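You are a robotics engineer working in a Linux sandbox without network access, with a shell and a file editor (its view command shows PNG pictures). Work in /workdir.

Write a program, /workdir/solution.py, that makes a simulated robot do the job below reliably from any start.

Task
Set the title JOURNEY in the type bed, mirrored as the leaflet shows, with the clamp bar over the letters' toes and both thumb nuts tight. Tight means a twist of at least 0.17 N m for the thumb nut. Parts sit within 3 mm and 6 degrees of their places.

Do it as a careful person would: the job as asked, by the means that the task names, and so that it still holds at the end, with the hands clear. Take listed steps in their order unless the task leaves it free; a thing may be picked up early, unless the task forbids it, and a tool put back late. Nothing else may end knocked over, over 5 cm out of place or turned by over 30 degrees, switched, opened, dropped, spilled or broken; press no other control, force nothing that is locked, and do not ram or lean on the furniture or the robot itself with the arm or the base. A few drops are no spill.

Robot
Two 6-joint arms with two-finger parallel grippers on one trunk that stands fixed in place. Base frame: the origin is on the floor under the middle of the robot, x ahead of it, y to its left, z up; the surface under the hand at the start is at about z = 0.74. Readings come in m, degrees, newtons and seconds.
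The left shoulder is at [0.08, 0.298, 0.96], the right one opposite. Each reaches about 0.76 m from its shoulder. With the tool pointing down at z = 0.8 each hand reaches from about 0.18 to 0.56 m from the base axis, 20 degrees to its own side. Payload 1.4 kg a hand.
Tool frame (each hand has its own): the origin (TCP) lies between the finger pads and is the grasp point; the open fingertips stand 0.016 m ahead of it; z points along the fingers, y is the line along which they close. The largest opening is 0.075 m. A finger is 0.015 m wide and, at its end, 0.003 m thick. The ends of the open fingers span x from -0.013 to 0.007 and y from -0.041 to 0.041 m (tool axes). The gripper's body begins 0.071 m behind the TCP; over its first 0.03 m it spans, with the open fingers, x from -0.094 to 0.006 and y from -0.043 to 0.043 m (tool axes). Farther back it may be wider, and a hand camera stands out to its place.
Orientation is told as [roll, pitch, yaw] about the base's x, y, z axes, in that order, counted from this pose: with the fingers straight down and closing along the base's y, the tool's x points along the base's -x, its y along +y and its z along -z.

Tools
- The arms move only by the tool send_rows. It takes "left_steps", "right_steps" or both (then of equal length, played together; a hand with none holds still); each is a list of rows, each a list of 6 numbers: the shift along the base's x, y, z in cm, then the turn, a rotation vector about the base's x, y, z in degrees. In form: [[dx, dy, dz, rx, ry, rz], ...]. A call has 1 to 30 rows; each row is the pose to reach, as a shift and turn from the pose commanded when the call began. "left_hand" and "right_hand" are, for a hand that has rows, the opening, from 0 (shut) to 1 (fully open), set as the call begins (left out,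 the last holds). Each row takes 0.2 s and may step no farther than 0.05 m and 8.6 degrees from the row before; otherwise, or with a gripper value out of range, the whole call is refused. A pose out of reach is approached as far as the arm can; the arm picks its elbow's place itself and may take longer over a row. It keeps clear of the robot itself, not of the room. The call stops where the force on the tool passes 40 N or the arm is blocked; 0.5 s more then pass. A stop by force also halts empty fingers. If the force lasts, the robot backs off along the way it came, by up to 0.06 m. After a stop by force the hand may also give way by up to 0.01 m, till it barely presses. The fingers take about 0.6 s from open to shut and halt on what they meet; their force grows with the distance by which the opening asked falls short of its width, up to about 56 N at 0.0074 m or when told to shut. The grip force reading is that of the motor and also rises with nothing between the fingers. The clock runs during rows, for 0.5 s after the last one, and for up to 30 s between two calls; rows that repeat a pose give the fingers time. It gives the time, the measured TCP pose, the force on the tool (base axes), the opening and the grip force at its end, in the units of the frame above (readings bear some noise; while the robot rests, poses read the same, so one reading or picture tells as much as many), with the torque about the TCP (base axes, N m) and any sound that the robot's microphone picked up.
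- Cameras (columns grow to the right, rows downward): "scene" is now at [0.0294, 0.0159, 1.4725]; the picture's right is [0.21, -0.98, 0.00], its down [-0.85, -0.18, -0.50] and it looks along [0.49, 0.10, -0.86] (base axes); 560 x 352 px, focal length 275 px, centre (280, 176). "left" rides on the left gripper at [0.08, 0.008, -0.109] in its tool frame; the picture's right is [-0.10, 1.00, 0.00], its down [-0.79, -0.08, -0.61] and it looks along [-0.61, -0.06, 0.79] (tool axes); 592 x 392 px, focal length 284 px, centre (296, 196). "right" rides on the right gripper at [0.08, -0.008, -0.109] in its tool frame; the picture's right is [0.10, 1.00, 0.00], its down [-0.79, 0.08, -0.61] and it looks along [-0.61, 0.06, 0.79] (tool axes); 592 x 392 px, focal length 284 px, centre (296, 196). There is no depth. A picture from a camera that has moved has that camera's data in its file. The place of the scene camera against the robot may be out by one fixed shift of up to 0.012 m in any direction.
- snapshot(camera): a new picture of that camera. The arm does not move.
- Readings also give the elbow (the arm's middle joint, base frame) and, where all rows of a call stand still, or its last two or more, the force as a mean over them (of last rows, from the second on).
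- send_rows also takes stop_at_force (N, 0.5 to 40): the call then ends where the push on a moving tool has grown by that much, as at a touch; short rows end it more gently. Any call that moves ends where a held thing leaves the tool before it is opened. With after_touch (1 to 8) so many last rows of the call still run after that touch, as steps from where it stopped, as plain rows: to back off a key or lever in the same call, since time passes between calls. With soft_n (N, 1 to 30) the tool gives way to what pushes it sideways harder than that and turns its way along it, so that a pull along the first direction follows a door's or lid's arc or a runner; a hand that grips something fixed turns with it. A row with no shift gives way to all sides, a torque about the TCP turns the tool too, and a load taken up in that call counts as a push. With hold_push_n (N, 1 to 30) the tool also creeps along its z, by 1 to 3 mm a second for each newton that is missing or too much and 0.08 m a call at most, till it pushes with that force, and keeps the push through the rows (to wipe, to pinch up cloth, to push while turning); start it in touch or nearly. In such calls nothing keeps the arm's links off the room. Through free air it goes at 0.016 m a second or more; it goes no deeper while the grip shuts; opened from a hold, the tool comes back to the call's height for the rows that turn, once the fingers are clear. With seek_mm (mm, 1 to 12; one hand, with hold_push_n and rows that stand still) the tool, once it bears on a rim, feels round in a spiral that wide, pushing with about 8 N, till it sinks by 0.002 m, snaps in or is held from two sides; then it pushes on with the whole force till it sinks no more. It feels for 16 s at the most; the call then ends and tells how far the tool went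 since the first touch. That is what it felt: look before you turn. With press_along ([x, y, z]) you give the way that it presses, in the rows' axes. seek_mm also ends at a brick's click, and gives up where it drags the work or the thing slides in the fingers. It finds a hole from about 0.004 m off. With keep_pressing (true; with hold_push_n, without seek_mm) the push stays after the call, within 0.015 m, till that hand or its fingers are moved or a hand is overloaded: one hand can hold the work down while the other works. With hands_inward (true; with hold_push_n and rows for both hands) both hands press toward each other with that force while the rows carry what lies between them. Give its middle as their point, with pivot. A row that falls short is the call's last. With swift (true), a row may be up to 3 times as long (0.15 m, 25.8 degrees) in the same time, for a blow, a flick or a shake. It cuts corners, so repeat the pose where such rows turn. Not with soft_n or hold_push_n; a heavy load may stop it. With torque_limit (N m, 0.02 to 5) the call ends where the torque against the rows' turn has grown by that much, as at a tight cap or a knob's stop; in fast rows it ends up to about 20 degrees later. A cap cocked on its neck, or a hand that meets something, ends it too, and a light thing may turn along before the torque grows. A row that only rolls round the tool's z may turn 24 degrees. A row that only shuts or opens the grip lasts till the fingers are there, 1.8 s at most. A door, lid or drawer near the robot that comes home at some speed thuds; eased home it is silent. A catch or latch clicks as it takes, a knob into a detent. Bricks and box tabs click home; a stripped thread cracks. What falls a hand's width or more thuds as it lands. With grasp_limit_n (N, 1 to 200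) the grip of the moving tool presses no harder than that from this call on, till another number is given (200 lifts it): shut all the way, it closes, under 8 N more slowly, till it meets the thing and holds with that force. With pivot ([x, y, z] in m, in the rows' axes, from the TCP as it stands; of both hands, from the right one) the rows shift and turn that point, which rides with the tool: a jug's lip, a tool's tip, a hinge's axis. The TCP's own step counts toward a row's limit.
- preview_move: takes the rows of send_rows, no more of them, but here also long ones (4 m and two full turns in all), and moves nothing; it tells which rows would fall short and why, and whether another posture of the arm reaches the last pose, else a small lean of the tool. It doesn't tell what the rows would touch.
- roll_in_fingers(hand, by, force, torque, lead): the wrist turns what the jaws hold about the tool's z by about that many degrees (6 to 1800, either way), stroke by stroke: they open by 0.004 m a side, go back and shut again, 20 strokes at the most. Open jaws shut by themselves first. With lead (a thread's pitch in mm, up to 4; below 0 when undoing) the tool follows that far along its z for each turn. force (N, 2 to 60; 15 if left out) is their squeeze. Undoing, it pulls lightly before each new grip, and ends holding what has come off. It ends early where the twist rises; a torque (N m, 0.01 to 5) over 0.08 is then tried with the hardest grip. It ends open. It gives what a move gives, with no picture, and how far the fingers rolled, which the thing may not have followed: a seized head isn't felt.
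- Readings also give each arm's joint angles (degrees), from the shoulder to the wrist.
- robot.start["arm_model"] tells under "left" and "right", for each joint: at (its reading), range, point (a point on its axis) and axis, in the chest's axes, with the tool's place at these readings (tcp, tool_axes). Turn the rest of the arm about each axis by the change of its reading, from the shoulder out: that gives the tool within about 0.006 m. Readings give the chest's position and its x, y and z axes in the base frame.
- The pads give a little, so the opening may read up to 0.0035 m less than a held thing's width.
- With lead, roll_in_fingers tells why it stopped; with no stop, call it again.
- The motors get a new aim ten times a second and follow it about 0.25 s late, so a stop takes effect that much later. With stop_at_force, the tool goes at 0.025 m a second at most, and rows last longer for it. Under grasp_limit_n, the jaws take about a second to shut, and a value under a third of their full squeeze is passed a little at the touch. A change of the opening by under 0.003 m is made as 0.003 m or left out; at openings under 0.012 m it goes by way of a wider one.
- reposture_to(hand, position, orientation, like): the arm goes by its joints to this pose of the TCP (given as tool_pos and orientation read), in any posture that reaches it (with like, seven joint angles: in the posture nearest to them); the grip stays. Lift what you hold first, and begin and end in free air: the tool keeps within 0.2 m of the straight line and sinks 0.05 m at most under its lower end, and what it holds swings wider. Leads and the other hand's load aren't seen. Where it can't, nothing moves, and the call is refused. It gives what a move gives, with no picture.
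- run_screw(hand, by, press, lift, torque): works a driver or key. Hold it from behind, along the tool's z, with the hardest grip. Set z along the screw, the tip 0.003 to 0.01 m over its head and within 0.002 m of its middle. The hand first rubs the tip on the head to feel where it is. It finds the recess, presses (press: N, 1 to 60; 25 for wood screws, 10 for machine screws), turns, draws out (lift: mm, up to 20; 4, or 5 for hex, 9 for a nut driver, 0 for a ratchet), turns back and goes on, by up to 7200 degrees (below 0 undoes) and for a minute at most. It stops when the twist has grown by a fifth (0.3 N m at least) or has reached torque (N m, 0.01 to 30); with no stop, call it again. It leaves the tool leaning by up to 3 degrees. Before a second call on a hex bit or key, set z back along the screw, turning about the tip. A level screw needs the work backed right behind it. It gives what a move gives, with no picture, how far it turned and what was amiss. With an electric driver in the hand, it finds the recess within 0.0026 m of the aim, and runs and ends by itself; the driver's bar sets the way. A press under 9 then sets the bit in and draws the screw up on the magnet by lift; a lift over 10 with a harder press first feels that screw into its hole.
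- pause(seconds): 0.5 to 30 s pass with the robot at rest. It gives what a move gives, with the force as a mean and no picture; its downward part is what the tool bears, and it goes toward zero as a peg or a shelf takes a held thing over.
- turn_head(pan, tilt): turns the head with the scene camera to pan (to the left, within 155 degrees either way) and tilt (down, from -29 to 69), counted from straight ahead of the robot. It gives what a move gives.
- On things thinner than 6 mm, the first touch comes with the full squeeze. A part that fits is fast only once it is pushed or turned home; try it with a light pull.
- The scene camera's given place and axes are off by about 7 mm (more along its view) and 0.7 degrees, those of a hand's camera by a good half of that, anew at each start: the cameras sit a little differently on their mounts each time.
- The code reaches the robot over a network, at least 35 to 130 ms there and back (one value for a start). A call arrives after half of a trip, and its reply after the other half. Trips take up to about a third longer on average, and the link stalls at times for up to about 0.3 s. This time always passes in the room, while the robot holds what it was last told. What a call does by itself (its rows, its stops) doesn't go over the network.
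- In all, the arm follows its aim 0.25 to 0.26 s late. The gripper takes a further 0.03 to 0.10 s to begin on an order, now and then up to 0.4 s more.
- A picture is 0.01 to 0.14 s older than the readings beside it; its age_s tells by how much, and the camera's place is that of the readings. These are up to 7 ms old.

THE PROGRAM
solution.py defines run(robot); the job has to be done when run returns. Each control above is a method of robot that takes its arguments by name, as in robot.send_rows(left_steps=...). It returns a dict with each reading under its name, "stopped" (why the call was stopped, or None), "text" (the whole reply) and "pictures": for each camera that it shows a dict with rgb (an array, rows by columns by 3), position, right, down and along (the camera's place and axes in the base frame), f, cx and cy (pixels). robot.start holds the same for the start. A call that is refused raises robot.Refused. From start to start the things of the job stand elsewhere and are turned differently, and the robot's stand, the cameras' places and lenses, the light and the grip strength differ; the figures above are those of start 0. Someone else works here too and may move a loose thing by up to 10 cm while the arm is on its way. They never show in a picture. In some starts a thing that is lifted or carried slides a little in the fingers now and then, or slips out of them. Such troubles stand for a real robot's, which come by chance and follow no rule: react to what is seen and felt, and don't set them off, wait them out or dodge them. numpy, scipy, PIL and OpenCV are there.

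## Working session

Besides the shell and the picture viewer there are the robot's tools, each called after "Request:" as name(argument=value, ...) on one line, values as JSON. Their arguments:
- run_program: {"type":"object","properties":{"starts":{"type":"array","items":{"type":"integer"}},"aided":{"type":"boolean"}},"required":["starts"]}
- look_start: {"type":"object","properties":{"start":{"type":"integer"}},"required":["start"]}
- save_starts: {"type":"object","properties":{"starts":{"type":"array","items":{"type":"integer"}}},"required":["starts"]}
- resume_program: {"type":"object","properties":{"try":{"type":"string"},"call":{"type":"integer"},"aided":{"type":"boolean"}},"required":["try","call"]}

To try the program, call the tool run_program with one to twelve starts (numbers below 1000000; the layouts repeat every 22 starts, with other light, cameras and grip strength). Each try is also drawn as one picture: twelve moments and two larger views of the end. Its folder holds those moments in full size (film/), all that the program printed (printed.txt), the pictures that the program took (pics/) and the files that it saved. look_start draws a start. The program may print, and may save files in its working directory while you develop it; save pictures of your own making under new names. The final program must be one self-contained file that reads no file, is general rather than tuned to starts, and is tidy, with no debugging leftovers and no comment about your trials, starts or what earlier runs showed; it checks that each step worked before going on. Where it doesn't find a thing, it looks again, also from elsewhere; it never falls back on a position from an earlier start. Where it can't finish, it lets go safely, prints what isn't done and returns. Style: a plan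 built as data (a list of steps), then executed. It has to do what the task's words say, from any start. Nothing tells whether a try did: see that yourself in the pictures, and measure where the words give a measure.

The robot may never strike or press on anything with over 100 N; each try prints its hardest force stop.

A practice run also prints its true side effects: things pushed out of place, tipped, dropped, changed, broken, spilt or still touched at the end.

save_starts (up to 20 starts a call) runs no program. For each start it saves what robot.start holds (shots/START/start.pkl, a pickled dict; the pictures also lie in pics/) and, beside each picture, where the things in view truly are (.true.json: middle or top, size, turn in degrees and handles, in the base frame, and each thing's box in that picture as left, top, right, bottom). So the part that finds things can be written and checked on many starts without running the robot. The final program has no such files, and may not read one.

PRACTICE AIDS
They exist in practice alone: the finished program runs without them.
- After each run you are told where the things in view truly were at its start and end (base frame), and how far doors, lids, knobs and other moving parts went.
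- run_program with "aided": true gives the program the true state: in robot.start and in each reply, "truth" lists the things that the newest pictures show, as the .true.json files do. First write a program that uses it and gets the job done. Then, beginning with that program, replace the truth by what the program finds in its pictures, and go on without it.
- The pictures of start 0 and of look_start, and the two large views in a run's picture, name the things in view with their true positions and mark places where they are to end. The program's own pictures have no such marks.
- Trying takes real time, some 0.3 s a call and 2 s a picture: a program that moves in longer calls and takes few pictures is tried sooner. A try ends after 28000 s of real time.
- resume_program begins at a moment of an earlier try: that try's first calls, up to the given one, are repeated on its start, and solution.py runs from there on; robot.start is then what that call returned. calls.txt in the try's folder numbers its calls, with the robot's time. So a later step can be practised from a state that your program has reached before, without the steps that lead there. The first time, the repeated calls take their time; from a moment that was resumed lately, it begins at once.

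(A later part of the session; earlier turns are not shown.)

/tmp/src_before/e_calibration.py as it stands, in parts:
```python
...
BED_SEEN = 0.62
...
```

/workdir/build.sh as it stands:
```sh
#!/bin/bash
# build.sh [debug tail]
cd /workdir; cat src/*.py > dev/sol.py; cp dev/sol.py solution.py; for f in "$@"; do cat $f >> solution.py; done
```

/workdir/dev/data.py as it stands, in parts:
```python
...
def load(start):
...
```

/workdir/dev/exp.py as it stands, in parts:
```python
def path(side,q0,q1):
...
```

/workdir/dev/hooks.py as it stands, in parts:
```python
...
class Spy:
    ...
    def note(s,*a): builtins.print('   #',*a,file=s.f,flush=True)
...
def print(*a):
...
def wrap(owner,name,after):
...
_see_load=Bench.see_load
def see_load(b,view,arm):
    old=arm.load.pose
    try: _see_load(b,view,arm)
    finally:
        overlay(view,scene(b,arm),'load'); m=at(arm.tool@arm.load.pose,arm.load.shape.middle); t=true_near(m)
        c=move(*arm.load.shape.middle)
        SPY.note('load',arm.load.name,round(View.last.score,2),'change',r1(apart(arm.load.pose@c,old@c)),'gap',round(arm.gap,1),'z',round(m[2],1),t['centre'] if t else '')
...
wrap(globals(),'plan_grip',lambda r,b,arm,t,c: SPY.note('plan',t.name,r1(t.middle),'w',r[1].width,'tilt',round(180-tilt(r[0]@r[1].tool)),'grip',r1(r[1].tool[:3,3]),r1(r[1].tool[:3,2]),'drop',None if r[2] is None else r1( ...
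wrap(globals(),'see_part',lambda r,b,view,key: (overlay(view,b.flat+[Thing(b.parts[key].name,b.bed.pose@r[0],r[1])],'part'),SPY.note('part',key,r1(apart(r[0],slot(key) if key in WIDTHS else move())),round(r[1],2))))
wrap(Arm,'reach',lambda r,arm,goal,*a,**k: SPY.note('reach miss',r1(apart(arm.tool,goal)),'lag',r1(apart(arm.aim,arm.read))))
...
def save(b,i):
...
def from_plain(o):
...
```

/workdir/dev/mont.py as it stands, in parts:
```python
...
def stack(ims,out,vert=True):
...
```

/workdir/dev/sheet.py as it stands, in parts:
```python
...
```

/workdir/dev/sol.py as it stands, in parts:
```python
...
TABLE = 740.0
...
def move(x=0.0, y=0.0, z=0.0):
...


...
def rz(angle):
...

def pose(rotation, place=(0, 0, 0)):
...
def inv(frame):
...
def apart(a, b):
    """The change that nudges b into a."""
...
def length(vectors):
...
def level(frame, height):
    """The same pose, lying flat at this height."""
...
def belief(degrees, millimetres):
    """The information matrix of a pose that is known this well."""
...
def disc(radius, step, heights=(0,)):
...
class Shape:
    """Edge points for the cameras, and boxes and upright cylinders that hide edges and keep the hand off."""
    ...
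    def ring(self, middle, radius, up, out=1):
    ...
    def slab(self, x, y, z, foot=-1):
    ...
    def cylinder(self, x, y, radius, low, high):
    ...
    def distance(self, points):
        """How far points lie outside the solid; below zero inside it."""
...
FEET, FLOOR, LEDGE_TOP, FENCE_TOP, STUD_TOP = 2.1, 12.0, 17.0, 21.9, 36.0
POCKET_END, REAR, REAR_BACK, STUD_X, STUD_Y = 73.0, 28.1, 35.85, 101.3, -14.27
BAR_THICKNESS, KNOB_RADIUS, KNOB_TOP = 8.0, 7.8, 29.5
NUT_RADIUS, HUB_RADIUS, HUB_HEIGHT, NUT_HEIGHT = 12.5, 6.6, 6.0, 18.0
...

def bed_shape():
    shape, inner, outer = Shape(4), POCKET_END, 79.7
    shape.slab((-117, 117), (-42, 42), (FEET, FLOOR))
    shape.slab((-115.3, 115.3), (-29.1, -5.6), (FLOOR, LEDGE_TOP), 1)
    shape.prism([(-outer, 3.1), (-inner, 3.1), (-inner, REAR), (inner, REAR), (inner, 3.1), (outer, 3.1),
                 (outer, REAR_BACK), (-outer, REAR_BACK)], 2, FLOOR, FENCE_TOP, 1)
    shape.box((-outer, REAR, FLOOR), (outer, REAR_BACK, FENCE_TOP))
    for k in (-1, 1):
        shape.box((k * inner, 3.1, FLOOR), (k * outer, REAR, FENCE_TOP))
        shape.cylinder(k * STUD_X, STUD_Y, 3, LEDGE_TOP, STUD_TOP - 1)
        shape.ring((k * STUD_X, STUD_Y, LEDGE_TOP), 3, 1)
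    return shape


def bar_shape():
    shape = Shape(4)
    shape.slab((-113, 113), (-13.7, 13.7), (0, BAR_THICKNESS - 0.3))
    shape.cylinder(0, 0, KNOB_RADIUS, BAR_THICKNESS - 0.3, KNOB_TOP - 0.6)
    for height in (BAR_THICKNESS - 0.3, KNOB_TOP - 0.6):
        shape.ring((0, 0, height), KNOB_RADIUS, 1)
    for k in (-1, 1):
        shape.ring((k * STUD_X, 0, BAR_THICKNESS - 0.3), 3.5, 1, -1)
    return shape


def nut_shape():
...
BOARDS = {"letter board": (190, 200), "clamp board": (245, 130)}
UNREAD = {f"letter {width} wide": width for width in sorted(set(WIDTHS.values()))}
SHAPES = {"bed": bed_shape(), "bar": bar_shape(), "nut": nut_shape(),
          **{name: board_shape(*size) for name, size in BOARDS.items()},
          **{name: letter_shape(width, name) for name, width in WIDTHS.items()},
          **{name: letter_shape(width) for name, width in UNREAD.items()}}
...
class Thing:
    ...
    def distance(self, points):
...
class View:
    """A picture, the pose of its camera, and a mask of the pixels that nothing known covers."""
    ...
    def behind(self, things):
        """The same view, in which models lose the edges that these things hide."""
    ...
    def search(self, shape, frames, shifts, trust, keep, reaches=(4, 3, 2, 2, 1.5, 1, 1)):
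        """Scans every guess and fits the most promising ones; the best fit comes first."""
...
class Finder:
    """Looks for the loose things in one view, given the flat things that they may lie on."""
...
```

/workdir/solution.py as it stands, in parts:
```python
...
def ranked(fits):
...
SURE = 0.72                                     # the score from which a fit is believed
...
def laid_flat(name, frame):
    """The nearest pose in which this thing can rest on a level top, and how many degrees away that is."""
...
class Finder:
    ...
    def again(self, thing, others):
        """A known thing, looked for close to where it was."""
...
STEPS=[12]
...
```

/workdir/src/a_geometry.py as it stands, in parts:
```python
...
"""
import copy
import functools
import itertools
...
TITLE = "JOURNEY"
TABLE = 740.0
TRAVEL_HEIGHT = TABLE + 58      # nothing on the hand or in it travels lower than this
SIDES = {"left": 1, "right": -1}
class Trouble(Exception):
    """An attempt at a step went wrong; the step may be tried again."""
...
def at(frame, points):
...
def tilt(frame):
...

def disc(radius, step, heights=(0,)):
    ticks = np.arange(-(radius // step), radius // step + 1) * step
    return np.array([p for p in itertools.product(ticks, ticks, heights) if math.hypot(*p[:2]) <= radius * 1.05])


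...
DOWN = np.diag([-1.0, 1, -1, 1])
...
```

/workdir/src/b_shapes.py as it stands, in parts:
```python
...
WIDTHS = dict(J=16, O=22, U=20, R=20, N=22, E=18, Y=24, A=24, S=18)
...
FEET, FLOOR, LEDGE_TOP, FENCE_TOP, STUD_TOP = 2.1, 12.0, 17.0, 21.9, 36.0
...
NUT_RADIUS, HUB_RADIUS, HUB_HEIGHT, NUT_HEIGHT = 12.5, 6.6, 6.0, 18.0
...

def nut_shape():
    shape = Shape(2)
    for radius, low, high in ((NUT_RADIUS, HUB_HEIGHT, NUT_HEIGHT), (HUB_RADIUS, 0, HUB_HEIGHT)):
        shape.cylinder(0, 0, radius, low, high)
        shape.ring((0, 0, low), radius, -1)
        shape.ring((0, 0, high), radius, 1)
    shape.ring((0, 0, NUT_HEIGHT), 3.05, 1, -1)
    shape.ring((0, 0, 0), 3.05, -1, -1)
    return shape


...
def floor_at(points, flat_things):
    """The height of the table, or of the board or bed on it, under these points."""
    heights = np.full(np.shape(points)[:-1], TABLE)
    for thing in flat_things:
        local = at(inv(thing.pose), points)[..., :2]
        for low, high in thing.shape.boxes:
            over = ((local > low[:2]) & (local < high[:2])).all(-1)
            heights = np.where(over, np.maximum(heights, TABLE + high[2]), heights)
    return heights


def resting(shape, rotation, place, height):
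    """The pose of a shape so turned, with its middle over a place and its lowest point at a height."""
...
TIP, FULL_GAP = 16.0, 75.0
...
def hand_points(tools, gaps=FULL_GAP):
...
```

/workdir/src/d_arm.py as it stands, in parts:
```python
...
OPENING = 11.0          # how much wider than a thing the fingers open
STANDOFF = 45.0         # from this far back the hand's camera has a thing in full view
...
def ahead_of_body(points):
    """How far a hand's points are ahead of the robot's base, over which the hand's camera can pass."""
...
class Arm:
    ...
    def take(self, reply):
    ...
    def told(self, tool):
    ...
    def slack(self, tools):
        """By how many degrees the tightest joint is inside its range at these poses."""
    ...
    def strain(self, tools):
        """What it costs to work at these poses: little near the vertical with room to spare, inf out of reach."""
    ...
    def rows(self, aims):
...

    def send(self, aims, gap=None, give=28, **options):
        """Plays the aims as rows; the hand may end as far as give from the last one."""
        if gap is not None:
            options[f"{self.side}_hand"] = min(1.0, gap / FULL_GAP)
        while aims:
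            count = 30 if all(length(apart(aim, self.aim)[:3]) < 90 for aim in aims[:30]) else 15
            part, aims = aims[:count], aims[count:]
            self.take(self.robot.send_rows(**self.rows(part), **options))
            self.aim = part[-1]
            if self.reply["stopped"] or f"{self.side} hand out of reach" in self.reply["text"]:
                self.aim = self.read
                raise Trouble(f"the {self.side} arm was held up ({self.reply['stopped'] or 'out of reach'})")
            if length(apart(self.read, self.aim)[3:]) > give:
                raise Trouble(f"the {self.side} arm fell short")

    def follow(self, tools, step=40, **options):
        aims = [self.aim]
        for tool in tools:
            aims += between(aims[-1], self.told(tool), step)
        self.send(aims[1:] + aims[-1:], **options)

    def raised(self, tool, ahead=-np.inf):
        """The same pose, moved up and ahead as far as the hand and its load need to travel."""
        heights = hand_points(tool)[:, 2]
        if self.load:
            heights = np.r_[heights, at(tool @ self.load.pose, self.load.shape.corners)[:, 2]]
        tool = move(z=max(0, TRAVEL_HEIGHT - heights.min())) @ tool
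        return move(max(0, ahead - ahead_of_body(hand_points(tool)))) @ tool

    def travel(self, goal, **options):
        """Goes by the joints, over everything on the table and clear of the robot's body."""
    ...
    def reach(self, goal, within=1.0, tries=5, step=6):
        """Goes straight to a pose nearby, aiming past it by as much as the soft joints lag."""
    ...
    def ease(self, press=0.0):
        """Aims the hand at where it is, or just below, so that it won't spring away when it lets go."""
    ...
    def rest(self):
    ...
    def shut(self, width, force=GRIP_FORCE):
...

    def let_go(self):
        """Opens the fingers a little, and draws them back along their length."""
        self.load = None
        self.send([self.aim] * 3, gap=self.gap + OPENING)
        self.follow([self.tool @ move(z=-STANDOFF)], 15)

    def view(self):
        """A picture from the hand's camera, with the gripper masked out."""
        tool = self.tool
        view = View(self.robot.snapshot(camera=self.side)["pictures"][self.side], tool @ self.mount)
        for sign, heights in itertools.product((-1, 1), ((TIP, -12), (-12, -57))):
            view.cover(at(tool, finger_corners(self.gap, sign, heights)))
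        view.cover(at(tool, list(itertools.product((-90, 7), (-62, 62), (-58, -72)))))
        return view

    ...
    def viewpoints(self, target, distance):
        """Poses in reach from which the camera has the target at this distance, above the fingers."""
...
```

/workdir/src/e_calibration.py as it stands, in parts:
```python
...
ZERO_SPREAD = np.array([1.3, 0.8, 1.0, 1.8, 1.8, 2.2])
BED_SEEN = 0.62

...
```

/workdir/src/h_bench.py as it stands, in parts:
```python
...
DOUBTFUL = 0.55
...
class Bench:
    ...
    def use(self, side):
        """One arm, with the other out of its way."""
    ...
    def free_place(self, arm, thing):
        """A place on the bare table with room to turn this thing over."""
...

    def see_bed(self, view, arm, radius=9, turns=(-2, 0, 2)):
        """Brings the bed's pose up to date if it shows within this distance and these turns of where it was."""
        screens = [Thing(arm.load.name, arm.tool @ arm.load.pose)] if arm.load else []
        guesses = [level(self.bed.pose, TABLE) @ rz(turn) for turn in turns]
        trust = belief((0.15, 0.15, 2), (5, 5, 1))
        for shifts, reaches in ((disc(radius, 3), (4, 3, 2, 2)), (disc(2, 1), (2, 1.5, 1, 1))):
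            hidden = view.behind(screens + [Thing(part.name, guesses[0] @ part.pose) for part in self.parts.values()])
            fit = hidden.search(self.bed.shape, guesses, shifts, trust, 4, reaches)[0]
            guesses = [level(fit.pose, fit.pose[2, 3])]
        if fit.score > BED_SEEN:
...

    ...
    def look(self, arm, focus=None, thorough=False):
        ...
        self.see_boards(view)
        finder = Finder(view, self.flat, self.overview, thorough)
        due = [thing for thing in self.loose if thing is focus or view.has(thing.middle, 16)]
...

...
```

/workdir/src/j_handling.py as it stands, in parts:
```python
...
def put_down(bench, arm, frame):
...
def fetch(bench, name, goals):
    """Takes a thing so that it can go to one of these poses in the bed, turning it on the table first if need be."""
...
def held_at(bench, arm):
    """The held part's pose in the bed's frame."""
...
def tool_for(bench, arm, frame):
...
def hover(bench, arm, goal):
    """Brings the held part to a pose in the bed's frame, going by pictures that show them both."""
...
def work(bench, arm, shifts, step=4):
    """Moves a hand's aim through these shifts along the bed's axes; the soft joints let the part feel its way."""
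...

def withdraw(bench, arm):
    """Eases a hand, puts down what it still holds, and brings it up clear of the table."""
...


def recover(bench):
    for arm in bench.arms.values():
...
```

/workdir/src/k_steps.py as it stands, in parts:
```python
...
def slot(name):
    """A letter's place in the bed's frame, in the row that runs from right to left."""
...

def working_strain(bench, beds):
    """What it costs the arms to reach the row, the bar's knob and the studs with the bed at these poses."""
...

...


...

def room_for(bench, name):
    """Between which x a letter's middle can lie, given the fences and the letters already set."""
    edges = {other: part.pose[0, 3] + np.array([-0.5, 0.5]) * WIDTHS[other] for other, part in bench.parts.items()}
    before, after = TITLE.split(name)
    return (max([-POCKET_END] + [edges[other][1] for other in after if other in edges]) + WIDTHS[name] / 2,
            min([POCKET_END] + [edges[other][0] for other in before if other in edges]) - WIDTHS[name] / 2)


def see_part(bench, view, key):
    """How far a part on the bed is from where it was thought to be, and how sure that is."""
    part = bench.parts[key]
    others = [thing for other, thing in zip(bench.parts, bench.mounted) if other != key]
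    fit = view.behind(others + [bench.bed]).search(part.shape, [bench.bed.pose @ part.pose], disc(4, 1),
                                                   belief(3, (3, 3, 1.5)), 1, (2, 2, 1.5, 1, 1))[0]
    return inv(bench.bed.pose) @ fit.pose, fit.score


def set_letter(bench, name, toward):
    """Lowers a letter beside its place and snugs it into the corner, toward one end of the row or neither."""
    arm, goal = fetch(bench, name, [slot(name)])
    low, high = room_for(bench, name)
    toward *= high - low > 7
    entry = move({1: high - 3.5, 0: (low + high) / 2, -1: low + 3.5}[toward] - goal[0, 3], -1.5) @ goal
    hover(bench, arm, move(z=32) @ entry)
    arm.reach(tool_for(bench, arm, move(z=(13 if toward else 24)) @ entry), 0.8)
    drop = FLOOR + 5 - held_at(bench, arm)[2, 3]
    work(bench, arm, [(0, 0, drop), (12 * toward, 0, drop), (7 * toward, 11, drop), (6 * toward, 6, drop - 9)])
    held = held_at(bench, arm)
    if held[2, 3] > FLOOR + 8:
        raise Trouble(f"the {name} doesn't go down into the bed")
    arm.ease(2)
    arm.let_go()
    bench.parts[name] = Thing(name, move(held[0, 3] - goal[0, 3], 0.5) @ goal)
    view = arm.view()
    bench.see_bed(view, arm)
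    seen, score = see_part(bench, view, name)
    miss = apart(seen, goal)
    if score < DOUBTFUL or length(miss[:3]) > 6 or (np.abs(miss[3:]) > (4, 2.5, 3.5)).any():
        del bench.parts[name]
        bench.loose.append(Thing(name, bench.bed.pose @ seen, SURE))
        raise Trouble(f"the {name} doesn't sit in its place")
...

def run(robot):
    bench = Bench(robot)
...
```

```bash
cd /workdir && echo "" > /tmp/opt.py && python3 - <<'EOF'
import re
def sub(path, old, new, count=1):
    s=open(path).read()
    assert s.count(old)>=1, (path, old)
    open(path,'w').write(s.replace(old,new,count))

# shapes: the bed with the bar on it as one model
sub('src/b_shapes.py','''def bed_shape():
    shape, inner, outer = Shape(4), POCKET_END, 79.7
''','''def bed_shape():
    shape, inner, outer = Shape(4), POCKET_END, 79.7
''')
sub('src/b_shapes.py','''def bar_shape():
    shape = Shape(4)
    shape.slab((-113, 113), (-13.7, 13.7), (0, BAR_THICKNESS - 0.3))
    shape.cylinder(0, 0, KNOB_RADIUS, BAR_THICKNESS - 0.3, KNOB_TOP - 0.6)
    for height in (BAR_THICKNESS - 0.3, KNOB_TOP - 0.6):
        shape.ring((0, 0, height), KNOB_RADIUS, 1)
    for k in (-1, 1):
        shape.ring((k * STUD_X, 0, BAR_THICKNESS - 0.3), 3.5, 1, -1)
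    return shape
''','''def with_bar(shape, y=0.0, z=0.0):
    top = z + BAR_THICKNESS
    shape.slab((-113, 113), (y - 13.7, y + 13.7), (z, top))
    shape.cylinder(0, y, KNOB_RADIUS, top, z + KNOB_TOP)
    for height in (top, z + KNOB_TOP):
        shape.ring((0, y, height), KNOB_RADIUS, 1)
    for k in (-1, 1):
        shape.ring((k * STUD_X, y, top), 3.5, 1, -1)
    return shape
''')
sub('src/b_shapes.py','BAR_THICKNESS, KNOB_RADIUS, KNOB_TOP = 8.0, 7.8, 29.5','BAR_THICKNESS, KNOB_RADIUS, KNOB_TOP = 7.7, 7.8, 28.9')
sub('src/b_shapes.py','''SHAPES = {"bed": bed_shape(), "bar": bar_shape(), "nut": nut_shape(),
''','''SHAPES = {"bed": bed_shape(), "bar": with_bar(Shape(4)), "nut": nut_shape(),
          "bed with bar": with_bar(bed_shape(), STUD_Y, LEDGE_TOP),
''')
EOF
./build.sh; cat dev/data.py | head -60; cat > /tmp/t1.py <<'EOF'
import sys,pickle; sys.path.insert(0,'dev')
from sol import *
def views(run):
    f=open(f'runs/{run}/views.pkl','rb')
    while True:
        try: d=pickle.load(f)
        except EOFError: return
        d['pic']['rgb']=cv2.imdecode(d['pic']['rgb'],1); v=View(d['pic'],d['cam']); v.free=np.unpackbits(d['free']).reshape(v.free.shape)
        yield d,v
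for run in ('019_start44','020_start44','021_start44'):
  for d,v in views(run):
    if d['tag'] not in('bed',): continue
    T=[Thing(*t) for t in d['things']]; bed=T[0]
    if not any(t.name=='bar' and length(t.middle-bed.middle)<40 and t.pose[2,3]<762 for t in T): continue
    out=[]
    for shape,skip in (('bed',''),('bed with bar','bar')):
        scr=[t for t in T[1:] if t.name not in BOARDS and t.name!=skip and length(t.middle-bed.middle)<130]
        fit=v.behind(scr).search(SHAPES[shape],[level(bed.pose,bed.pose[2,3])],disc(2,1),belief((0.15,0.15,2),(5,5,1)),1,(2,1.5,1,1))[0]
        out.append((round(fit.score,2),round(fit.evidence),np.round(apart(inv(bed.pose)@fit.pose,move()),1).tolist()))
    print(run,d['n'],*out)
EOF
OMP_NUM_THREADS=1 python3 /tmp/t1.py
```

```text
import sys,pickle,glob,json; sys.path.insert(0,'/workdir/dev')
from sol import *
from mont import *
def load(start):
    f=sorted(glob.glob(f'/workdir/runs/01[123]_start{start}/log.pkl'))[-1]
    L=pickle.load(open(f,'rb'))
    for k in ('cal','survey'):
        for e in L[k]: e[2]['rgb']=cv2.imdecode(e[2]['rgb'],1)
    th={(t['name'],t['centre'][0]//0.02,t['centre'][1]//0.02):t for t in L['truth']}
    L['views']=[]
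    for side,read,pic,cam,free,d in L['survey']:
        v=View(pic,cam); v.free=np.unpackbits(free).reshape(v.free.shape); v.side=side; v.d=d; v.read=read; L['views'].append(v)
    return L
def scene_view(p):
    return View(p,pose(np.array([p['right'],p['down'],p['along']]).T,1000*np.array(p['position'])))
def draw(v,things,s=2,gamma=1,extra=()):
    im=cv2.resize((255*(np.asarray(v.picture['rgb'])/255.)**gamma).astype(np.uint8),None,fx=s,fy=s,interpolation=cv2.INTER_CUBIC)
    for t in things:
        P,_=v.edges_of(t.shape,t.pose)
        for u in v.pixels(P): cv2.circle(im,tuple(np.round((u+.5)*s-.5).astype(int).tolist()),0,(0,255,0),-1)
        u=v.pixels(t.middle); cv2.putText(im,t.name.replace('letter ','').replace(' wide','')+(' %.2f'%t.score if hasattr(t,'score') else ''),(int(np.clip(u[0],-999,999)*s)-20,int(np.clip(u[1],-999,999)*s-20*s)),0,0.5,(255,0,255),1)
    for p in extra:
        u=v.pixels(np.array(p)); cv2.circle(im,(int(u[0]*s),int(u[1]*s)),3,(255,0,0),-1)
    return im
def overview(L):
    o=Overview(L['scene'],move()); b=o.things[0].pose; bed=L['bed']
    if b[:3,0]@bed[:3,0]<0: b=b@rz(180)
    return Overview(L['scene'],bed@inv(b))
def true_things(L,s):
    th={}
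    for f in glob.glob(f'/workdir/shots/{s%22}/pics/*.true.json'):
        for t in json.load(open(f))['things']: th[(t['name'],round(t['centre'][0],2),round(t['centre'][1],2))]=t
    out=list(L['truth'])
    for t in th.values():
        if all(length(np.subtract(t['centre'],u['centre']))>0.02 or t['name']!=u['name'] for u in out): out.append(t)
    return out
019_start44 300 (np.float64(0.8), 427, [-0.0, -0.0, -0.0, 0.0, -0.0, 0.1]) (np.float64(0.79), 646, [-0.2, -0.2, -0.1, 0.2, -0.3, 1.0])
019_start44 302 (np.float64(0.79), 417, [0.0, -0.0, -0.0, 0.0, -0.0, 0.0]) (np.float64(0.78), 633, [-0.2, -0.2, -0.1, 0.1, -0.2, 0.7])
019_start44 305 (np.float64(0.79), 407, [-0.0, 0.0, 0.0, 0.0, 0.0, -0.0]) (np.float64(0.77), 604, [-0.2, -0.2, -0.1, 0.1, -0.3, 0.8])
020_start44 302 (np.float64(0.76), 382, [-0.0, -0.0, 0.0, -0.0, -0.0, -0.0]) (np.float64(0.77), 678, [-0.2, -0.1, -0.1, 1.8, -0.6, 1.9])
020_start44 304 (np.float64(0.78), 396, [-0.0, -0.0, -0.0, -0.0, -0.0, 0.1]) (np.float64(0.76), 579, [-0.2, -0.2, -0.1, 0.1, -0.3, 1.0])
020_start44 321 (np.float64(0.63), 249, [-0.0, -0.0, -0.0, -0.0, -0.0, -0.2]) (np.float64(0.61), 288, [-0.1, -0.1, 0.0, -0.1, 0.0, -0.5])
020_start44 435 (np.float64(0.66), 284, [-0.0, -0.0, -0.0, -0.0, -0.0, -0.0]) (np.float64(0.63), 327, [-0.1, -0.1, 0.0, -0.1, 0.0, -0.5])
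020_start44 449 (np.float64(0.65), 269, [-0.0, -0.0, 0.0, -0.0, -0.0, -0.1]) (np.float64(0.62), 321, [-0.1, -0.1, -0.0, -0.1, 0.0, -0.5])
020_start44 464 (np.float64(0.66), 267, [-0.0, -0.0, -0.0, -0.0, -0.0, -0.1]) (np.float64(0.61), 304, [-0.0, -0.1, -0.1, -0.1, -0.0, -0.7])
020_start44 478 (np.float64(0.65), 264, [-0.0, -0.0, -0.0, -0.0, -0.0, -0.1]) (np.float64(0.62), 309, [-0.0, -0.1, -0.1, -0.1, -0.0, -0.6])
021_start44 321 (np.float64(0.64), 263, [0.0, 0.0, -0.0, -0.0, -0.0, -0.0]) (np.float64(0.62), 305, [-0.1, -0.1, -0.0, -0.1, -0.0, -0.5])
```

```bash
cd /workdir && python3 dev/sheet.py 020_start44 304 321 crop=0,0,1184,784 cols=1 s=0.9
```

```text
(no output)
```

View /tmp/sheet.png

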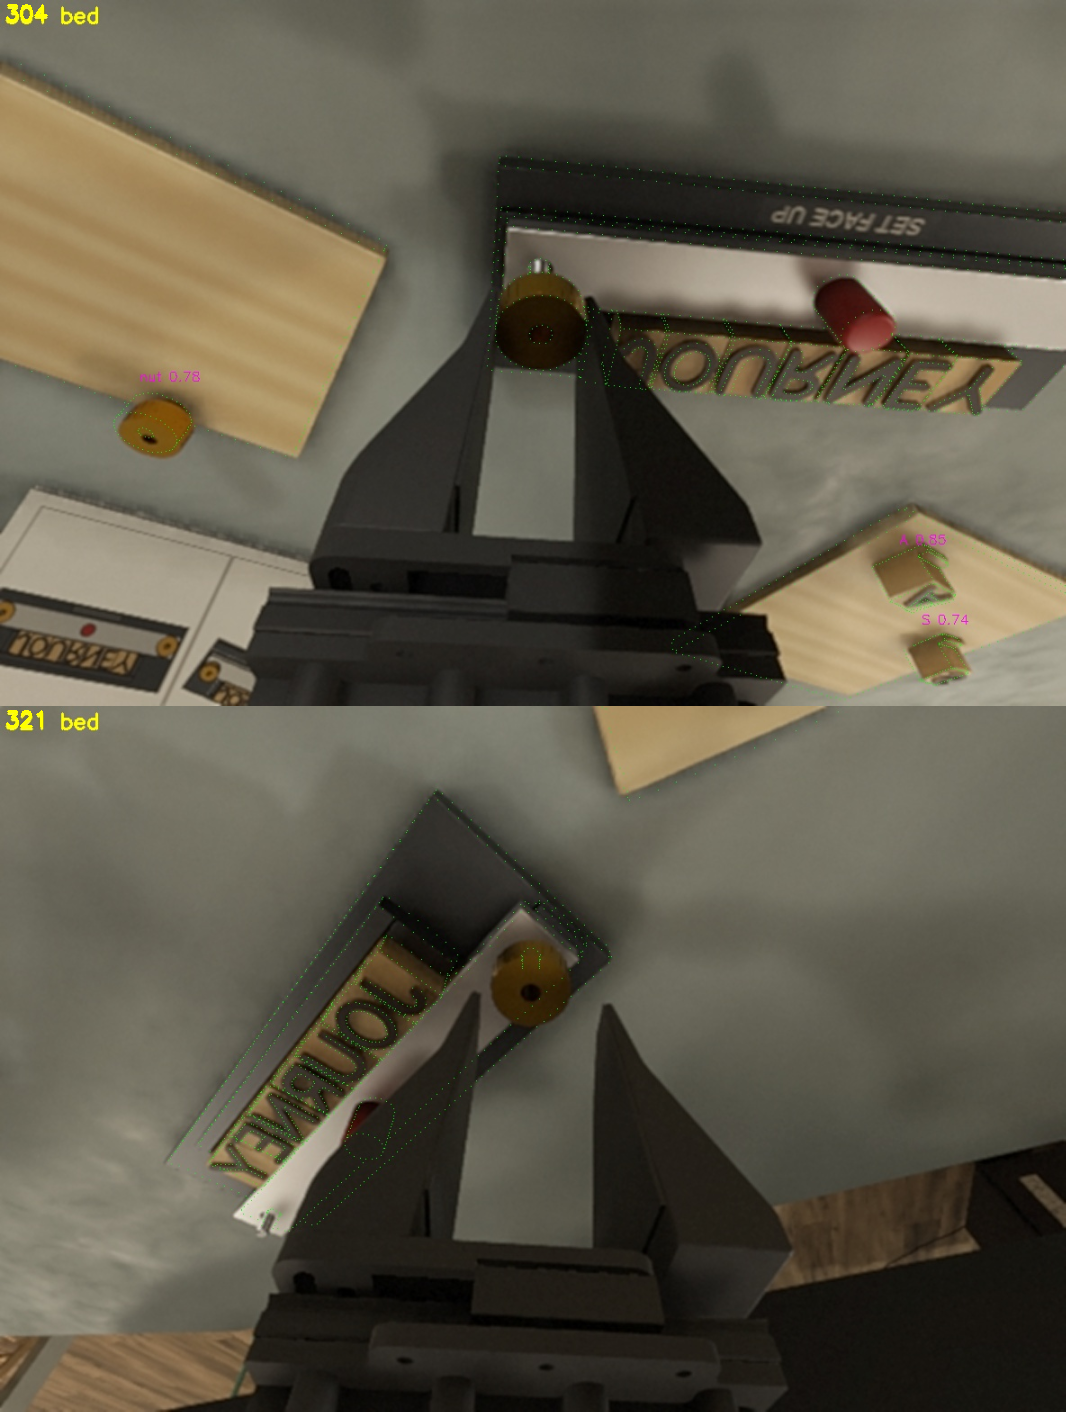

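```bash
cd /workdir && cat > dev/vw.py <<'EOF'
import sys,pickle,glob,time; sys.path.insert(0,'/workdir/dev')
from sol import *
np.set_printoptions(suppress=True,linewidth=200)
def views(run,tags=None):
    f=open(f'/workdir/runs/{run}/views.pkl','rb')
    while True:
        try: d=pickle.load(f)
        except EOFError: return
        if tags and d['tag'] not in tags: continue
        d['pic']['rgb']=cv2.imdecode(d['pic']['rgb'],1); v=View(d['pic'],d['cam']); v.free=np.unpackbits(d['free']).reshape(v.free.shape)
        d['things']=[Thing(*t) for t in d['things']]
        yield d,v
def r1(x): return np.round(x,1).tolist()
EOF
ls runs/*/views.pkl; cat > /tmp/t1.py <<'EOF'
from vw import *
rng=np.random.default_rng(0)
good=[];bad=[]
for run in ('018_start44','018_start45','018_start46','018_start47'):
  for k,(d,v) in enumerate(views(run,['bed'])):
    if k%2: continue
    T=d['things']; bed=T[0]
    on=[t for t in T[1:] if t.name not in BOARDS and bed.distance(t.middle)<60 and t.pose[2,3]>749]
    def track(p):
        guesses=[level(p,TABLE)@rz(t) for t in (-2,0,2)]
        for shifts, reaches in ((disc(9, 3), (4, 3, 2, 2)), (disc(2, 1), (2, 1.5, 1, 1))):
            fit=v.behind([Thing(t.name,guesses[0]@inv(bed.pose)@t.pose) for t in on]).search(bed.shape,guesses,shifts,belief((0.15,0.15,2),(5,5,1)),4,reaches)[0]
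            guesses=[level(fit.pose,fit.pose[2,3])]
        return fit
    g=track(bed.pose); good.append(g.score); row=[]
    for sh in ((20,0),(-20,0),(45,0),(0,18),(0,-18),(30,30)):
        f=track(bed.pose@move(*sh))
        if length((f.pose-g.pose)[:3,3])>3: bad.append(f.score); row.append(round(f.score,2))
    print(run,d['n'],round(g.score,2),np.array(row))
print(np.percentile(good,[0,5,50]),np.percentile(bad,[50,95,100]))
EOF
cd /workdir && time PYTHONPATH=dev OMP_NUM_THREADS=1 python3 /tmp/t1.py | tail -42
```

```text
runs/019_start44/views.pkl
runs/020_start44/views.pkl
runs/021_start44/views.pklTraceback (most recent call last):
  File "/tmp/t1.py", line 1, in <module>
    from vw import *
  File "/workdir/dev/vw.py", line 2, in <module>
    from sol import *
  File "/workdir/dev/sol.py", line 12, in <module>
    import cv2
ModuleNotFoundError: No module named 'cv2'

real	0m0.123s
user	0m0.099s
sys	0m0.015s
```

```bash
cd /workdir && cat > dev/ed.py <<'EOF'
def sub(path, old, new, count=1):
    path='/workdir/src/'+path
    s=open(path).read()
    assert s.count(old)>=1, (path, old)
    open(path,'w').write(s.replace(old,new,count))
def between(path, start, end, new):
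    """replace from start (inclusive) up to end (exclusive)"""
    path='/workdir/src/'+path
    s=open(path).read()
    i=s.index(start); j=s.index(end,i+1) if end else len(s)
    open(path,'w').write(s[:i]+new+s[j:])
EOF
python3 - <<'EOF'
import sys; sys.path.insert(0,'dev')
from ed import *
between('b_shapes.py','def with_bar(','def nut_shape','''def bar_shape():
    shape = Shape(4)
    shape.slab((-113, 113), (-13.7, 13.7), (0, BAR_THICKNESS))
    shape.cylinder(0, 0, KNOB_RADIUS, BAR_THICKNESS, KNOB_TOP)
    for height in (BAR_THICKNESS, KNOB_TOP):
        shape.ring((0, 0, height), KNOB_RADIUS, 1)
    for k in (-1, 1):
        shape.ring((k * STUD_X, 0, BAR_THICKNESS), 3.5, 1, -1)
    return shape


''')
sub('b_shapes.py','''"bar": with_bar(Shape(4)), "nut": nut_shape(),
          "bed with bar": with_bar(bed_shape(), STUD_Y, LEDGE_TOP),
''','''"bar": bar_shape(), "nut": nut_shape(),
''')
between('h_bench.py','    def see_bed(','    def see_load(','''    def see_bed(self, view, arm, turns=range(-12, 13, 3)):
        """Brings the bed's pose up to date; it is looked for where it was, and all round in case it has been moved."""
        def best(around, turns, shifts, reaches):
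            screens = [Thing(part.name, around @ part.pose) for part in self.parts.values()]
            screens += [Thing(arm.load.name, arm.tool @ arm.load.pose)] if arm.load else []
            guesses = [level(around, around[2, 3]) @ rz(turn) for turn in turns]
            trust = belief((0.15, 0.15, 2), (5, 5, 1))
            return view.behind(screens).search(self.bed.shape, guesses, shifts, trust, 3, reaches)[0]

        rough = [best(level(self.bed.pose, TABLE), *extent, (4, 3, 2, 2))
                 for extent in (((-2, 0, 2), disc(9, 3)), (turns, disc(120, 3)))]
        fit = ranked(best(fit.pose, (0,), disc(2, 1), (2, 1.5, 1, 1)) for fit in rough)[0]
        if fit.score > BED_SEEN:
            self.bed.pose = fit.pose
        return fit.score > BED_SEEN

    def views_of_bed(self, arm, spot, distance):
        """Pictures of a spot on the bed, from one viewpoint after another; the bed's pose follows them."""
        been = []
        for _ in range(4):
            tools = self.viewpoints(arm, [at(self.bed.pose, spot)], distance)
            crosswise = np.abs(tools[:, :3, 1] @ self.bed.pose[:3, 0]) - tools[:, 2, 2]
            been.append(tools[(crosswise - sum(length(tools[:, :3, 3] - tool[:3, 3]) < 50 for tool in been)).argmax()])
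            arm.travel(been[-1])
            view = arm.view()
            if self.see_bed(view, arm) or self.see_bed(view, arm, range(0, 360, 3)):
                yield view

    def find_bed(self, arm):
        if not next(self.views_of_bed(arm, self.bed.shape.middle, 260), None):
            raise Trouble("the type bed is not to be seen")

''')
sub('e_calibration.py','BED_SEEN = 0.62','BED_SEEN = 0.58')
sub('a_geometry.py','def disc(radius, step, heights=(0,)):\n    ticks = np.arange(-(radius // step), radius // step + 1) * step\n    return np.array([p for p in itertools.product(ticks, ticks, heights) if math.hypot(*p[:2]) <= radius * 1.05])',
'''def disc(radius, step, heights=(0,)):
    ticks = np.arange(-(radius // step), radius // step + 1) * step
    points = np.stack(np.meshgrid(ticks, ticks, heights, indexing="ij"), -1).reshape(-1, 3)
    return points[length(points[:, :2]) <= radius * 1.05]''')

# arm: a stop by torque is an answer, not a trouble
between('d_arm.py','    def send(','    def raised(','''    def send(self, aims, gap=None, give=28, **options):
        """Plays the aims as rows; the hand may end as far as give from the last. False if a torque limit ends them."""
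        if gap is not None:
            options[f"{self.side}_hand"] = min(1.0, gap / FULL_GAP)
        while aims:
            count = 30 if all(length(apart(aim, self.aim)[:3]) < 90 for aim in aims[:30]) else 15
            part, aims = aims[:count], aims[count:]
            self.take(self.robot.send_rows(**self.rows(part), **options))
            self.aim, stop = part[-1], self.reply["stopped"]
            if stop or f"{self.side} hand out of reach" in self.reply["text"]:
                self.aim = self.read
                if stop and "torque grew" in stop:
                    return False
                raise Trouble(f"the {self.side} arm was held up ({stop or 'out of reach'})")
            if length(apart(self.read, self.aim)[3:]) > give:
                raise Trouble(f"the {self.side} arm fell short")
        return True

    def follow(self, tools, step=40, **options):
        aims = [self.aim]
        for tool in tools:
            aims += between(aims[-1], self.told(tool), step)
        return self.send(aims[1:] + aims[-1:], **options)

''')
between('d_arm.py','    def let_go(','    def view(','''    def loosen(self):
        self.load = None
        self.send([self.aim] * 3, gap=self.gap + OPENING)

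    def back_off(self):
        self.follow([self.tool @ move(z=-STANDOFF)], 15)

    def let_go(self):
        self.loosen()
        self.back_off()

    def twist(self, angle):
        """Turns the hand a little about its fingers' length; gives the torque against that turn, in N m."""
        self.send([self.aim @ rz(angle)] * 3)
        return -self.read[:3, 2] @ self.reply[f"{self.side}_torque"]

''')

between('k_steps.py','def room_for(',None,'''def room_for(bench, name):
    """Between which x a letter's middle can lie, given the fences and the letters already set."""
    def edges(names, side):
        return [bench.parts[other].pose[0, 3] + side * WIDTHS[other] / 2 for other in names if other in bench.parts]

    before, after = TITLE.split(name)
    return (max([-POCKET_END] + edges(after, 1)) + WIDTHS[name] / 2,
            min([POCKET_END] + edges(before, -1)) - WIDTHS[name] / 2)


def see_part(bench, view, key):
    """The pose in the bed's frame that a part shows near where it was thought to be, and how sure that is."""
    part = bench.parts[key]
    others = [thing for other, thing in zip(bench.parts, bench.mounted) if other != key]
    trust = belief(3, (3, 3, 1.5)) if key in WIDTHS else belief(3, (0.7, 0.7, 4))
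    shifts = disc(4, 1) if key in WIDTHS else disc(1, 1, range(-8, 5))
    fit = view.behind(others + [bench.bed]).search(part.shape, [bench.bed.pose @ part.pose], shifts, trust, 1,
                                                   (2, 2, 1.5, 1, 1))[0]
    return inv(bench.bed.pose) @ fit.pose, fit.score


def sits(bench, view, key):
    """Whether a part shows in its place, or for a nut on its way down there; if so, its pose is brought up to date."""
    seen, score = see_part(bench, view, key)
    miss = apart(seen, PLACES[key])
    if key in WIDTHS:
        fine = length(miss[:3]) < 6 and (np.abs(miss[3:]) < (4, 2.5, 3.5)).all()
    else:
        fine = tilt(seen) < 5 and length(miss[3:5]) < 3 and miss[5] < (3 if key == "bar" else 9)
    if fine and score > DOUBTFUL:
        bench.parts[key].pose = level(seen, FLOOR) if key in WIDTHS else move(z=miss[5]) @ PLACES[key]
    return fine and score > DOUBTFUL


def inspect(bench, arm, keys, from_here=True):
    """Makes sure that these parts sit in their places; those that no picture shows so count as loose again."""
    def views():
        if from_here and bench.see_bed(view := arm.view(), arm):
            yield view
        yield from bench.views_of_bed(arm, np.mean([PLACES[key][:3, 3] for key in keys], 0), 190)

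    doubts = 0
    for view in itertools.islice(views(), 3):
        keys = [key for key in keys if not sits(bench, view, key)]
        doubts += 1
        if not keys:
            return
    if not doubts:
        raise Trouble("the type bed is not to be seen")
    for key in keys:
        part = bench.parts.pop(key)
        bench.loose.append(Thing(part.name, bench.bed.pose @ part.pose, SURE))
    raise Trouble(f"not in place: {', '.join(keys)}")


def leave(bench, arm, key, frame):
    """Lets go of the held part, which is to be at this pose in the bed's frame, and checks that it is."""
    bench.parts[key] = Thing(arm.load.name, frame)
    arm.ease(2)
    arm.let_go()
    inspect(bench, arm, [key])


def set_letter(bench, name, toward):
    """Lowers a letter beside its place and snugs it into the corner, toward one end of the row or neither."""
    if "bar" in bench.parts:
        lift_bar_off(bench)
    arm, goal = fetch(bench, name, [PLACES[name]])
    low, high = room_for(bench, name)
    toward *= high - low > 7
    entry = move({1: high - 3.5, 0: (low + high) / 2, -1: low + 3.5}[toward] - goal[0, 3], -1.5) @ goal
    hover(bench, arm, move(z=32) @ entry)
    arm.reach(tool_for(bench, arm, move(z=(13 if toward else 24)) @ entry), 0.8)
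    drop = FLOOR + 5 - held_at(bench, arm)[2, 3]
    work(bench, arm, [(0, 0, drop), (12 * toward, 0, drop), (7 * toward, 11, drop), (6 * toward, 6, drop - 9)])
    held = held_at(bench, arm)
    if held[2, 3] > FLOOR + 8:
        raise Trouble(f"the {name} doesn't go down into the bed")
    leave(bench, arm, name, move(held[0, 3] - goal[0, 3], 0.5) @ goal)


def check_parts(bench):
    inspect(bench, bench.use("right"), list(bench.parts), from_here=False)


def spiral(radius, turns):
    """Points along a widening spiral, eight to a turn."""
    angles = np.arange(1, 8 * turns + 1) * np.pi / 4
    return np.c_[np.cos(angles), np.sin(angles)] * radius * angles[:, None] / angles[-1]


def thread_on(bench, name, goals):
    """Fetches the bar or a nut and feels with its holes for the studs till it sinks; gives the arm that holds it."""
    arm, goal = fetch(bench, name, [move(z=STUD_TOP - goal[2, 3]) @ goal for goal in goals])
    hover(bench, arm, move(z=18) @ goal)
    for radius in (7, 9, 12):
        hover(bench, arm, move(z=6) @ goal)
        arm.reach(tool_for(bench, arm, move(z=3) @ goal), 0.6, 8)
        work(bench, arm, [(0, 0, -8.5)], 2)
        work(bench, arm, [(x, y, 0) for x, y in spiral(radius, 3)] + [(0, 0, 0), (0, 0, -6)], 6)
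        miss = apart(held_at(bench, arm), goal)
        if miss[5] < -4 and length(miss[3:5]) < 6:
            return arm
        work(bench, arm, [(0, 0, 22)], 8)
    raise Trouble(f"the {name} doesn't go onto the studs")


def lay_bar(bench):
    arm = thread_on(bench, "bar", [PLACES["bar"] @ rz(turn) for turn in (0, 180)])
    work(bench, arm, [(0, 0, LEDGE_TOP - 7 - held_at(bench, arm)[2, 3])], 3)
    if held_at(bench, arm)[2, 3] > LEDGE_TOP + 6:
        raise Trouble("the bar doesn't go down onto the toes")
    leave(bench, arm, "bar", PLACES["bar"])


def lift_bar_off(bench):
    if any(key in bench.parts for key in NUTS):
        raise Trouble("the bar is held down by a nut")
    bench.loose.append(Thing("bar", bench.bed.pose @ bench.parts.pop("bar").pose, SURE))
    arm, _ = fetch(bench, "bar", [move(z=STUD_TOP) @ PLACES["bar"] @ rz(turn) for turn in (0, 180)])
    put_aside(bench, arm)


def put_nut(bench, key):
    arm = thread_on(bench, "nut", [PLACES[key] @ rz(turn) for turn in range(0, 360, 15)])
    leave(bench, arm, key, move(z=5) @ PLACES[key])


def sweep_round(bench, arm, key):
    """The longest clockwise sweep of the hand round a nut, as poses in the bed's frame."""
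    tools = np.array([PLACES[key] @ move(z=9 + TIP) @ rz(-turn) @ DOWN for turn in np.arange(0, 720, 7.5)])
    points = hand_points(bench.bed.pose @ tools, 2 * NUT_RADIUS + OPENING)
    runs, count = ndimage.label((arm.slack(bench.bed.pose @ tools) > 4) & (ahead_of_body(points) > 6))
    if np.bincount(runs, minlength=2)[1:].max() < 8:
        raise Trouble(f"the hand has no room to turn the {key}")
    return tools[runs == 1 + np.bincount(runs)[1:].argmax()]


def twist_home(arm, tool):
    """Turns a nut in small steps with the hardest grip; tells whether it holds against more than the twist asked."""
    arm.follow([tool @ rz(-5)])
    arm.reach(tool @ rz(-5))
    friction = max(0, np.mean([arm.twist(2.5) for _ in range(2)]))
    arm.shut(2 * NUT_RADIUS, 200)
    torques = [arm.twist(2.5) - friction]
    while len(torques) < 14 and min(torques[-2:]) < 1.9 * TIGHT:
        torques.append(arm.twist(2.5) - friction)
    arm.ease()
    arm.loosen()
    return np.sort(torques)[-3:].mean() > 1.4 * TIGHT


def tighten(bench, key):
    """Spins a nut down stroke by stroke till it stops the hand, then twists it tight."""
    arm = bench.use("right")
    sweep = sweep_round(bench, arm, key)
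    arm.travel(bench.bed.pose @ sweep[0] @ move(z=-STANDOFF), gap=2 * NUT_RADIUS + OPENING)
    inspect(bench, arm, [key])
    tools = bench.bed.pose @ sweep
    arm.travel(tools[0] @ move(z=-20))
    arm.reach(tools[0])
    for _ in range(480 // len(tools)):
        arm.shut(2 * NUT_RADIUS)
        free = arm.follow(move(z=-2) @ tools, torque_limit=0.12)
        arm.loosen()
        if not free:
            middle = len(tools) // 2 - 2
            if twist_home(arm, tools[middle]):
                break
            arm.follow(tools[middle::-1])
        else:
            arm.follow(tools[::-1])
    else:
        raise Trouble(f"the {key} doesn't come tight")
    arm.back_off()
    inspect(bench, arm, [key])
    if bench.parts[key].pose[2, 3] > PLACES[key][2, 3] + 3:
        raise Trouble(f"the {key} is stuck before it is down on the bar")


def clear_hands(bench):
    bench.use(None)


class Step(typing.NamedTuple):
    aim: str
    action: typing.Callable
    details: tuple = ()
    part: str = None        # what the step adds to the bed; it is due again if that is later found out of place


PLAN = [
    Step("find the type bed", get_bearings),
    Step("find the parts", take_stock),
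    Step("draw the bed within reach", bring_bed_near),
    *(Step(f"set the {name}", set_letter, (name, toward), name)
      for name, toward in zip("JOURYEN", (1, 1, 1, 1, -1, -1, 0))),
    Step("check the row", check_parts),
    Step("lay the clamp bar", lay_bar, (), "bar"),
    Step("check the row under the bar", check_parts),
    *(step for key in NUTS for step in (Step(f"put on the {key}", put_nut, (key,), key),
                                        Step(f"tighten the {key}", tighten, (key,), key))),
    Step("check the whole", check_parts),
    Step("take the hands away", clear_hands),
]
ATTEMPTS = 6


def run(robot):
    bench, finished, tries = Bench(robot), set(), collections.Counter()
    while due := [step for step in PLAN if step not in finished]:
        step = due[0]
        tries[step] += 1
        if tries[step] > ATTEMPTS:
            print("Not done:", "; ".join(step.aim for step in due))
            return
        try:
            step.action(bench, *step.details)
            finished.add(step)
        except (Trouble, robot.Refused) as trouble:
            print(f"Trying to {step.aim}: {trouble}.")
            recover(bench)
            finished = {step for step in finished if step.part in (None, *bench.parts)}
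    print("Done.")
''')
sub('k_steps.py','''def working_strain(''','''NUTS = {"first nut": 1, "second nut": -1}
PLACES = {**{name: slot(name) for name in TITLE}, "bar": move(0, STUD_Y, LEDGE_TOP + 0.3),
          **{key: move(end * STUD_X, STUD_Y, LEDGE_TOP + 0.3 + BAR_THICKNESS) for key, end in NUTS.items()}}


def working_strain(''')
sub('a_geometry.py','import copy\n','import collections\nimport copy\n')
sub('a_geometry.py','TABLE = 740.0\n','TIGHT = 0.17                    # N m\nTABLE = 740.0\n')
between('j_handling.py','def withdraw(','def recover(','''def put_aside(bench, arm):
    """Puts the held thing down on the bare table."""
    arm.follow([arm.raised(arm.tool)], 15)
    name, frame = arm.load.name, arm.tool @ arm.load.pose
    place = bench.free_place(arm, arm.load)
    drops = np.array([resting(SHAPES[name], rz(turn) @ laid_flat(name, frame)[0], place, TABLE + 2)
                      for turn in range(0, 360, 15)])
    put_down(bench, arm, drops[bench.strain(arm, drops @ inv(arm.load.pose), FULL_GAP).argmin()])


def withdraw(bench, arm):
    """Eases a hand, puts down what it still holds, and brings it up clear of the table."""
    arm.rest()
    arm.ease()
    if arm.load and arm.gap > 8:
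        put_aside(bench, arm)
    elif arm.load or arm.tool[2, 3] < TRAVEL_HEIGHT:
        bench.lost += [arm.tool[:3, 3]] if arm.load else []
        arm.let_go()


''')
s=open('dev/hooks.py').read()
i=s.index('def run(robot):')
s=s[:i]+'''_run=run; _Bench=Bench
wrap(Arm,'twist',lambda r,arm,a: SPY.note('twist',round(r,2),'lag',r1(apart(arm.aim,arm.read)[:3]),'gap',round(arm.gap,1)))
def run(robot):
    global SPY,PLAN,Bench
    first=0
    if RESUME:
        first,n=int(os.path.basename(RESUME)[4:6]),int(RESUME.split('call')[1][:-4]); SPY=Spy(robot,n)
        b=from_plain(pickle.load(open(RESUME,'rb'))); b.robot=SPY
        for a in b.arms.values(): a.robot=SPY
    else: SPY=Spy(robot); b=Bench(SPY)
    def traced(i,step):
        def action(bench,*a):
            global Bench
            Bench=_Bench; save(b,i); SPY.note('STEP',i,step.aim); step.action(bench,*a)
        return step._replace(action=action)
    PLAN=[traced(i,s) for i,s in enumerate(PLAN) if i>=first and (STEPS is None or i in STEPS)]
    Bench=lambda r:b
    t0=time.time()
    try: _run(SPY)
    except Exception: print(traceback.format_exc()[-900:])
    Bench=_Bench; save(b,99)
    builtins.print('end; wall',round(time.time()-t0),'cpu',round(time.process_time()))
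'''
s=s.replace("r1(apart(r[0],slot(key) if key in WIDTHS else move()))","r1(apart(r[0],PLACES[key]))")
open('dev/hooks.py','w').write(s)
EOF
cat > /tmp/opt.py <<'EOF'
RESUME='/workdir/runs/018_start44/step10_call261.pkl'
EOF
./build.sh dev/hooks.py /tmp/opt.py; python3 -c "import solution"; grep -n "^def run\|^RESUME" solution.py
```

```text
1856:def run(robot):
1875:RESUME=None; STEPS=None
1960:def run(robot):
1980:RESUME='/workdir/runs/018_start44/step10_call261.pkl'
```

```bash
cd /workdir && python3 - <<'EOF'
import sys; sys.path.insert(0,'dev')
from ed import *
sub('b_shapes.py','np.maximum(heights, TABLE + high[2])','np.maximum(heights, thing.pose[2, 3] + high[2])')
sub('b_shapes.py','"""The height of the table, or of the board or bed on it, under these points."""','"""The height of the table, or of the flat things on it, under these points."""')
sub('h_bench.py','Finder(view, self.flat, self.overview, thorough)','Finder(view, self.flat + self.mounted, self.overview, thorough)')
EOF
./build.sh dev/hooks.py /tmp/opt.py
```

```text
(no output)
```

Request:
resume_program(try="018_start44", call=261, aided=true)

```text
start 44: the program ran to its end; ended at 1363 s after 507 calls; force stops 0; side effects: none; picture: runs/022_start44/film.png
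truly, at the start (base frame, m): type bed middle [0.434, 0.05, 0.758], turned -65.0 degrees; wood letter middle [0.388, 0.272, 0.756], turned 68.0 degrees; wood letter middle [0.305, 0.268, 0.752], turned 107.0 degrees; wood letter middle [0.511, 0.282, 0.76], turned -59.0 degrees; wood letter middle [0.556, 0.197, 0.76], turned 49.0 degrees; wood letter middle [0.341, 0.376, 0.752], turned 146.0 degrees; wood letter middle [0.55, 0.334, 0.76], turned -140.0 degrees; wood letter middle [0.589, 0.26, 0.76], turned 14.0 degrees; clamp bar middle [0.44, -0.123, 0.763], turned 2.0 degrees; thumb nut middle [0.525, -0.168, 0.757], turned 100.0 degrees; clamp board middle [0.465, -0.232, 0.744], turned -90.0 degrees; spare letter middle [0.497, 0.35, 0.76], turned -87.0 degrees; spare letter middle [0.433, 0.23, 0.76], turned -96.0 degrees; letter board middle [0.5, 0.29, 0.744], turned -90.0 degrees
truly, at the end (base frame, m): type bed middle [0.337, 0.033, 0.758], turned -65.0 degrees; wood letter middle [0.374, -0.02, 0.764], turned -65.0 degrees; wood letter middle [0.366, -0.003, 0.764], turned -65.0 degrees; wood letter middle [0.357, 0.017, 0.764], turned -66.0 degrees; wood letter middle [0.349, 0.035, 0.764], turned -66.0 degrees; wood letter middle [0.34, 0.055, 0.764], turned -65.0 degrees; wood letter middle [0.332, 0.074, 0.764], turned -65.0 degrees; wood letter middle [0.323, 0.092, 0.764], turned -65.0 degrees; clamp bar middle [0.325, 0.028, 0.772], turned -65.0 degrees; thumb nut middle [0.282, 0.119, 0.774], turned -23.0 degrees; thumb nut middle [0.366, -0.064, 0.774], turned -162.0 degrees; spare letter middle [0.497, 0.35, 0.76], turned -87.0 degrees; spare letter middle [0.433, 0.23, 0.76], turned -96.0 degrees; letter board middle [0.5, 0.29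, 0.744], turned -90.0 degrees; clamp board middle [0.465, -0.232, 0.744], turned -90.0 degrees; den door knob middle [0.248, -0.941, 0.935], turned to -0.0 degrees (shut 0.0, open 50.0)
truly, parts that move: den door knob turns from 0 (shut) to 50 (open) degrees: -0 at the start, -0 to -0 on the way, -0 at the end
Trying to check the row under the bar: not in place: E. [307]
Trying to check the row under the bar: not in place: N. [317]
Trying to put on the second nut: the nut doesn't go onto the studs. [520]
Trying to put on the second nut: the nut doesn't go onto the studs. [578]
Trying to put on the second nut: the nut doesn't go onto the studs. [630]
Done. [768]
end; wall 1315 cpu 34
```

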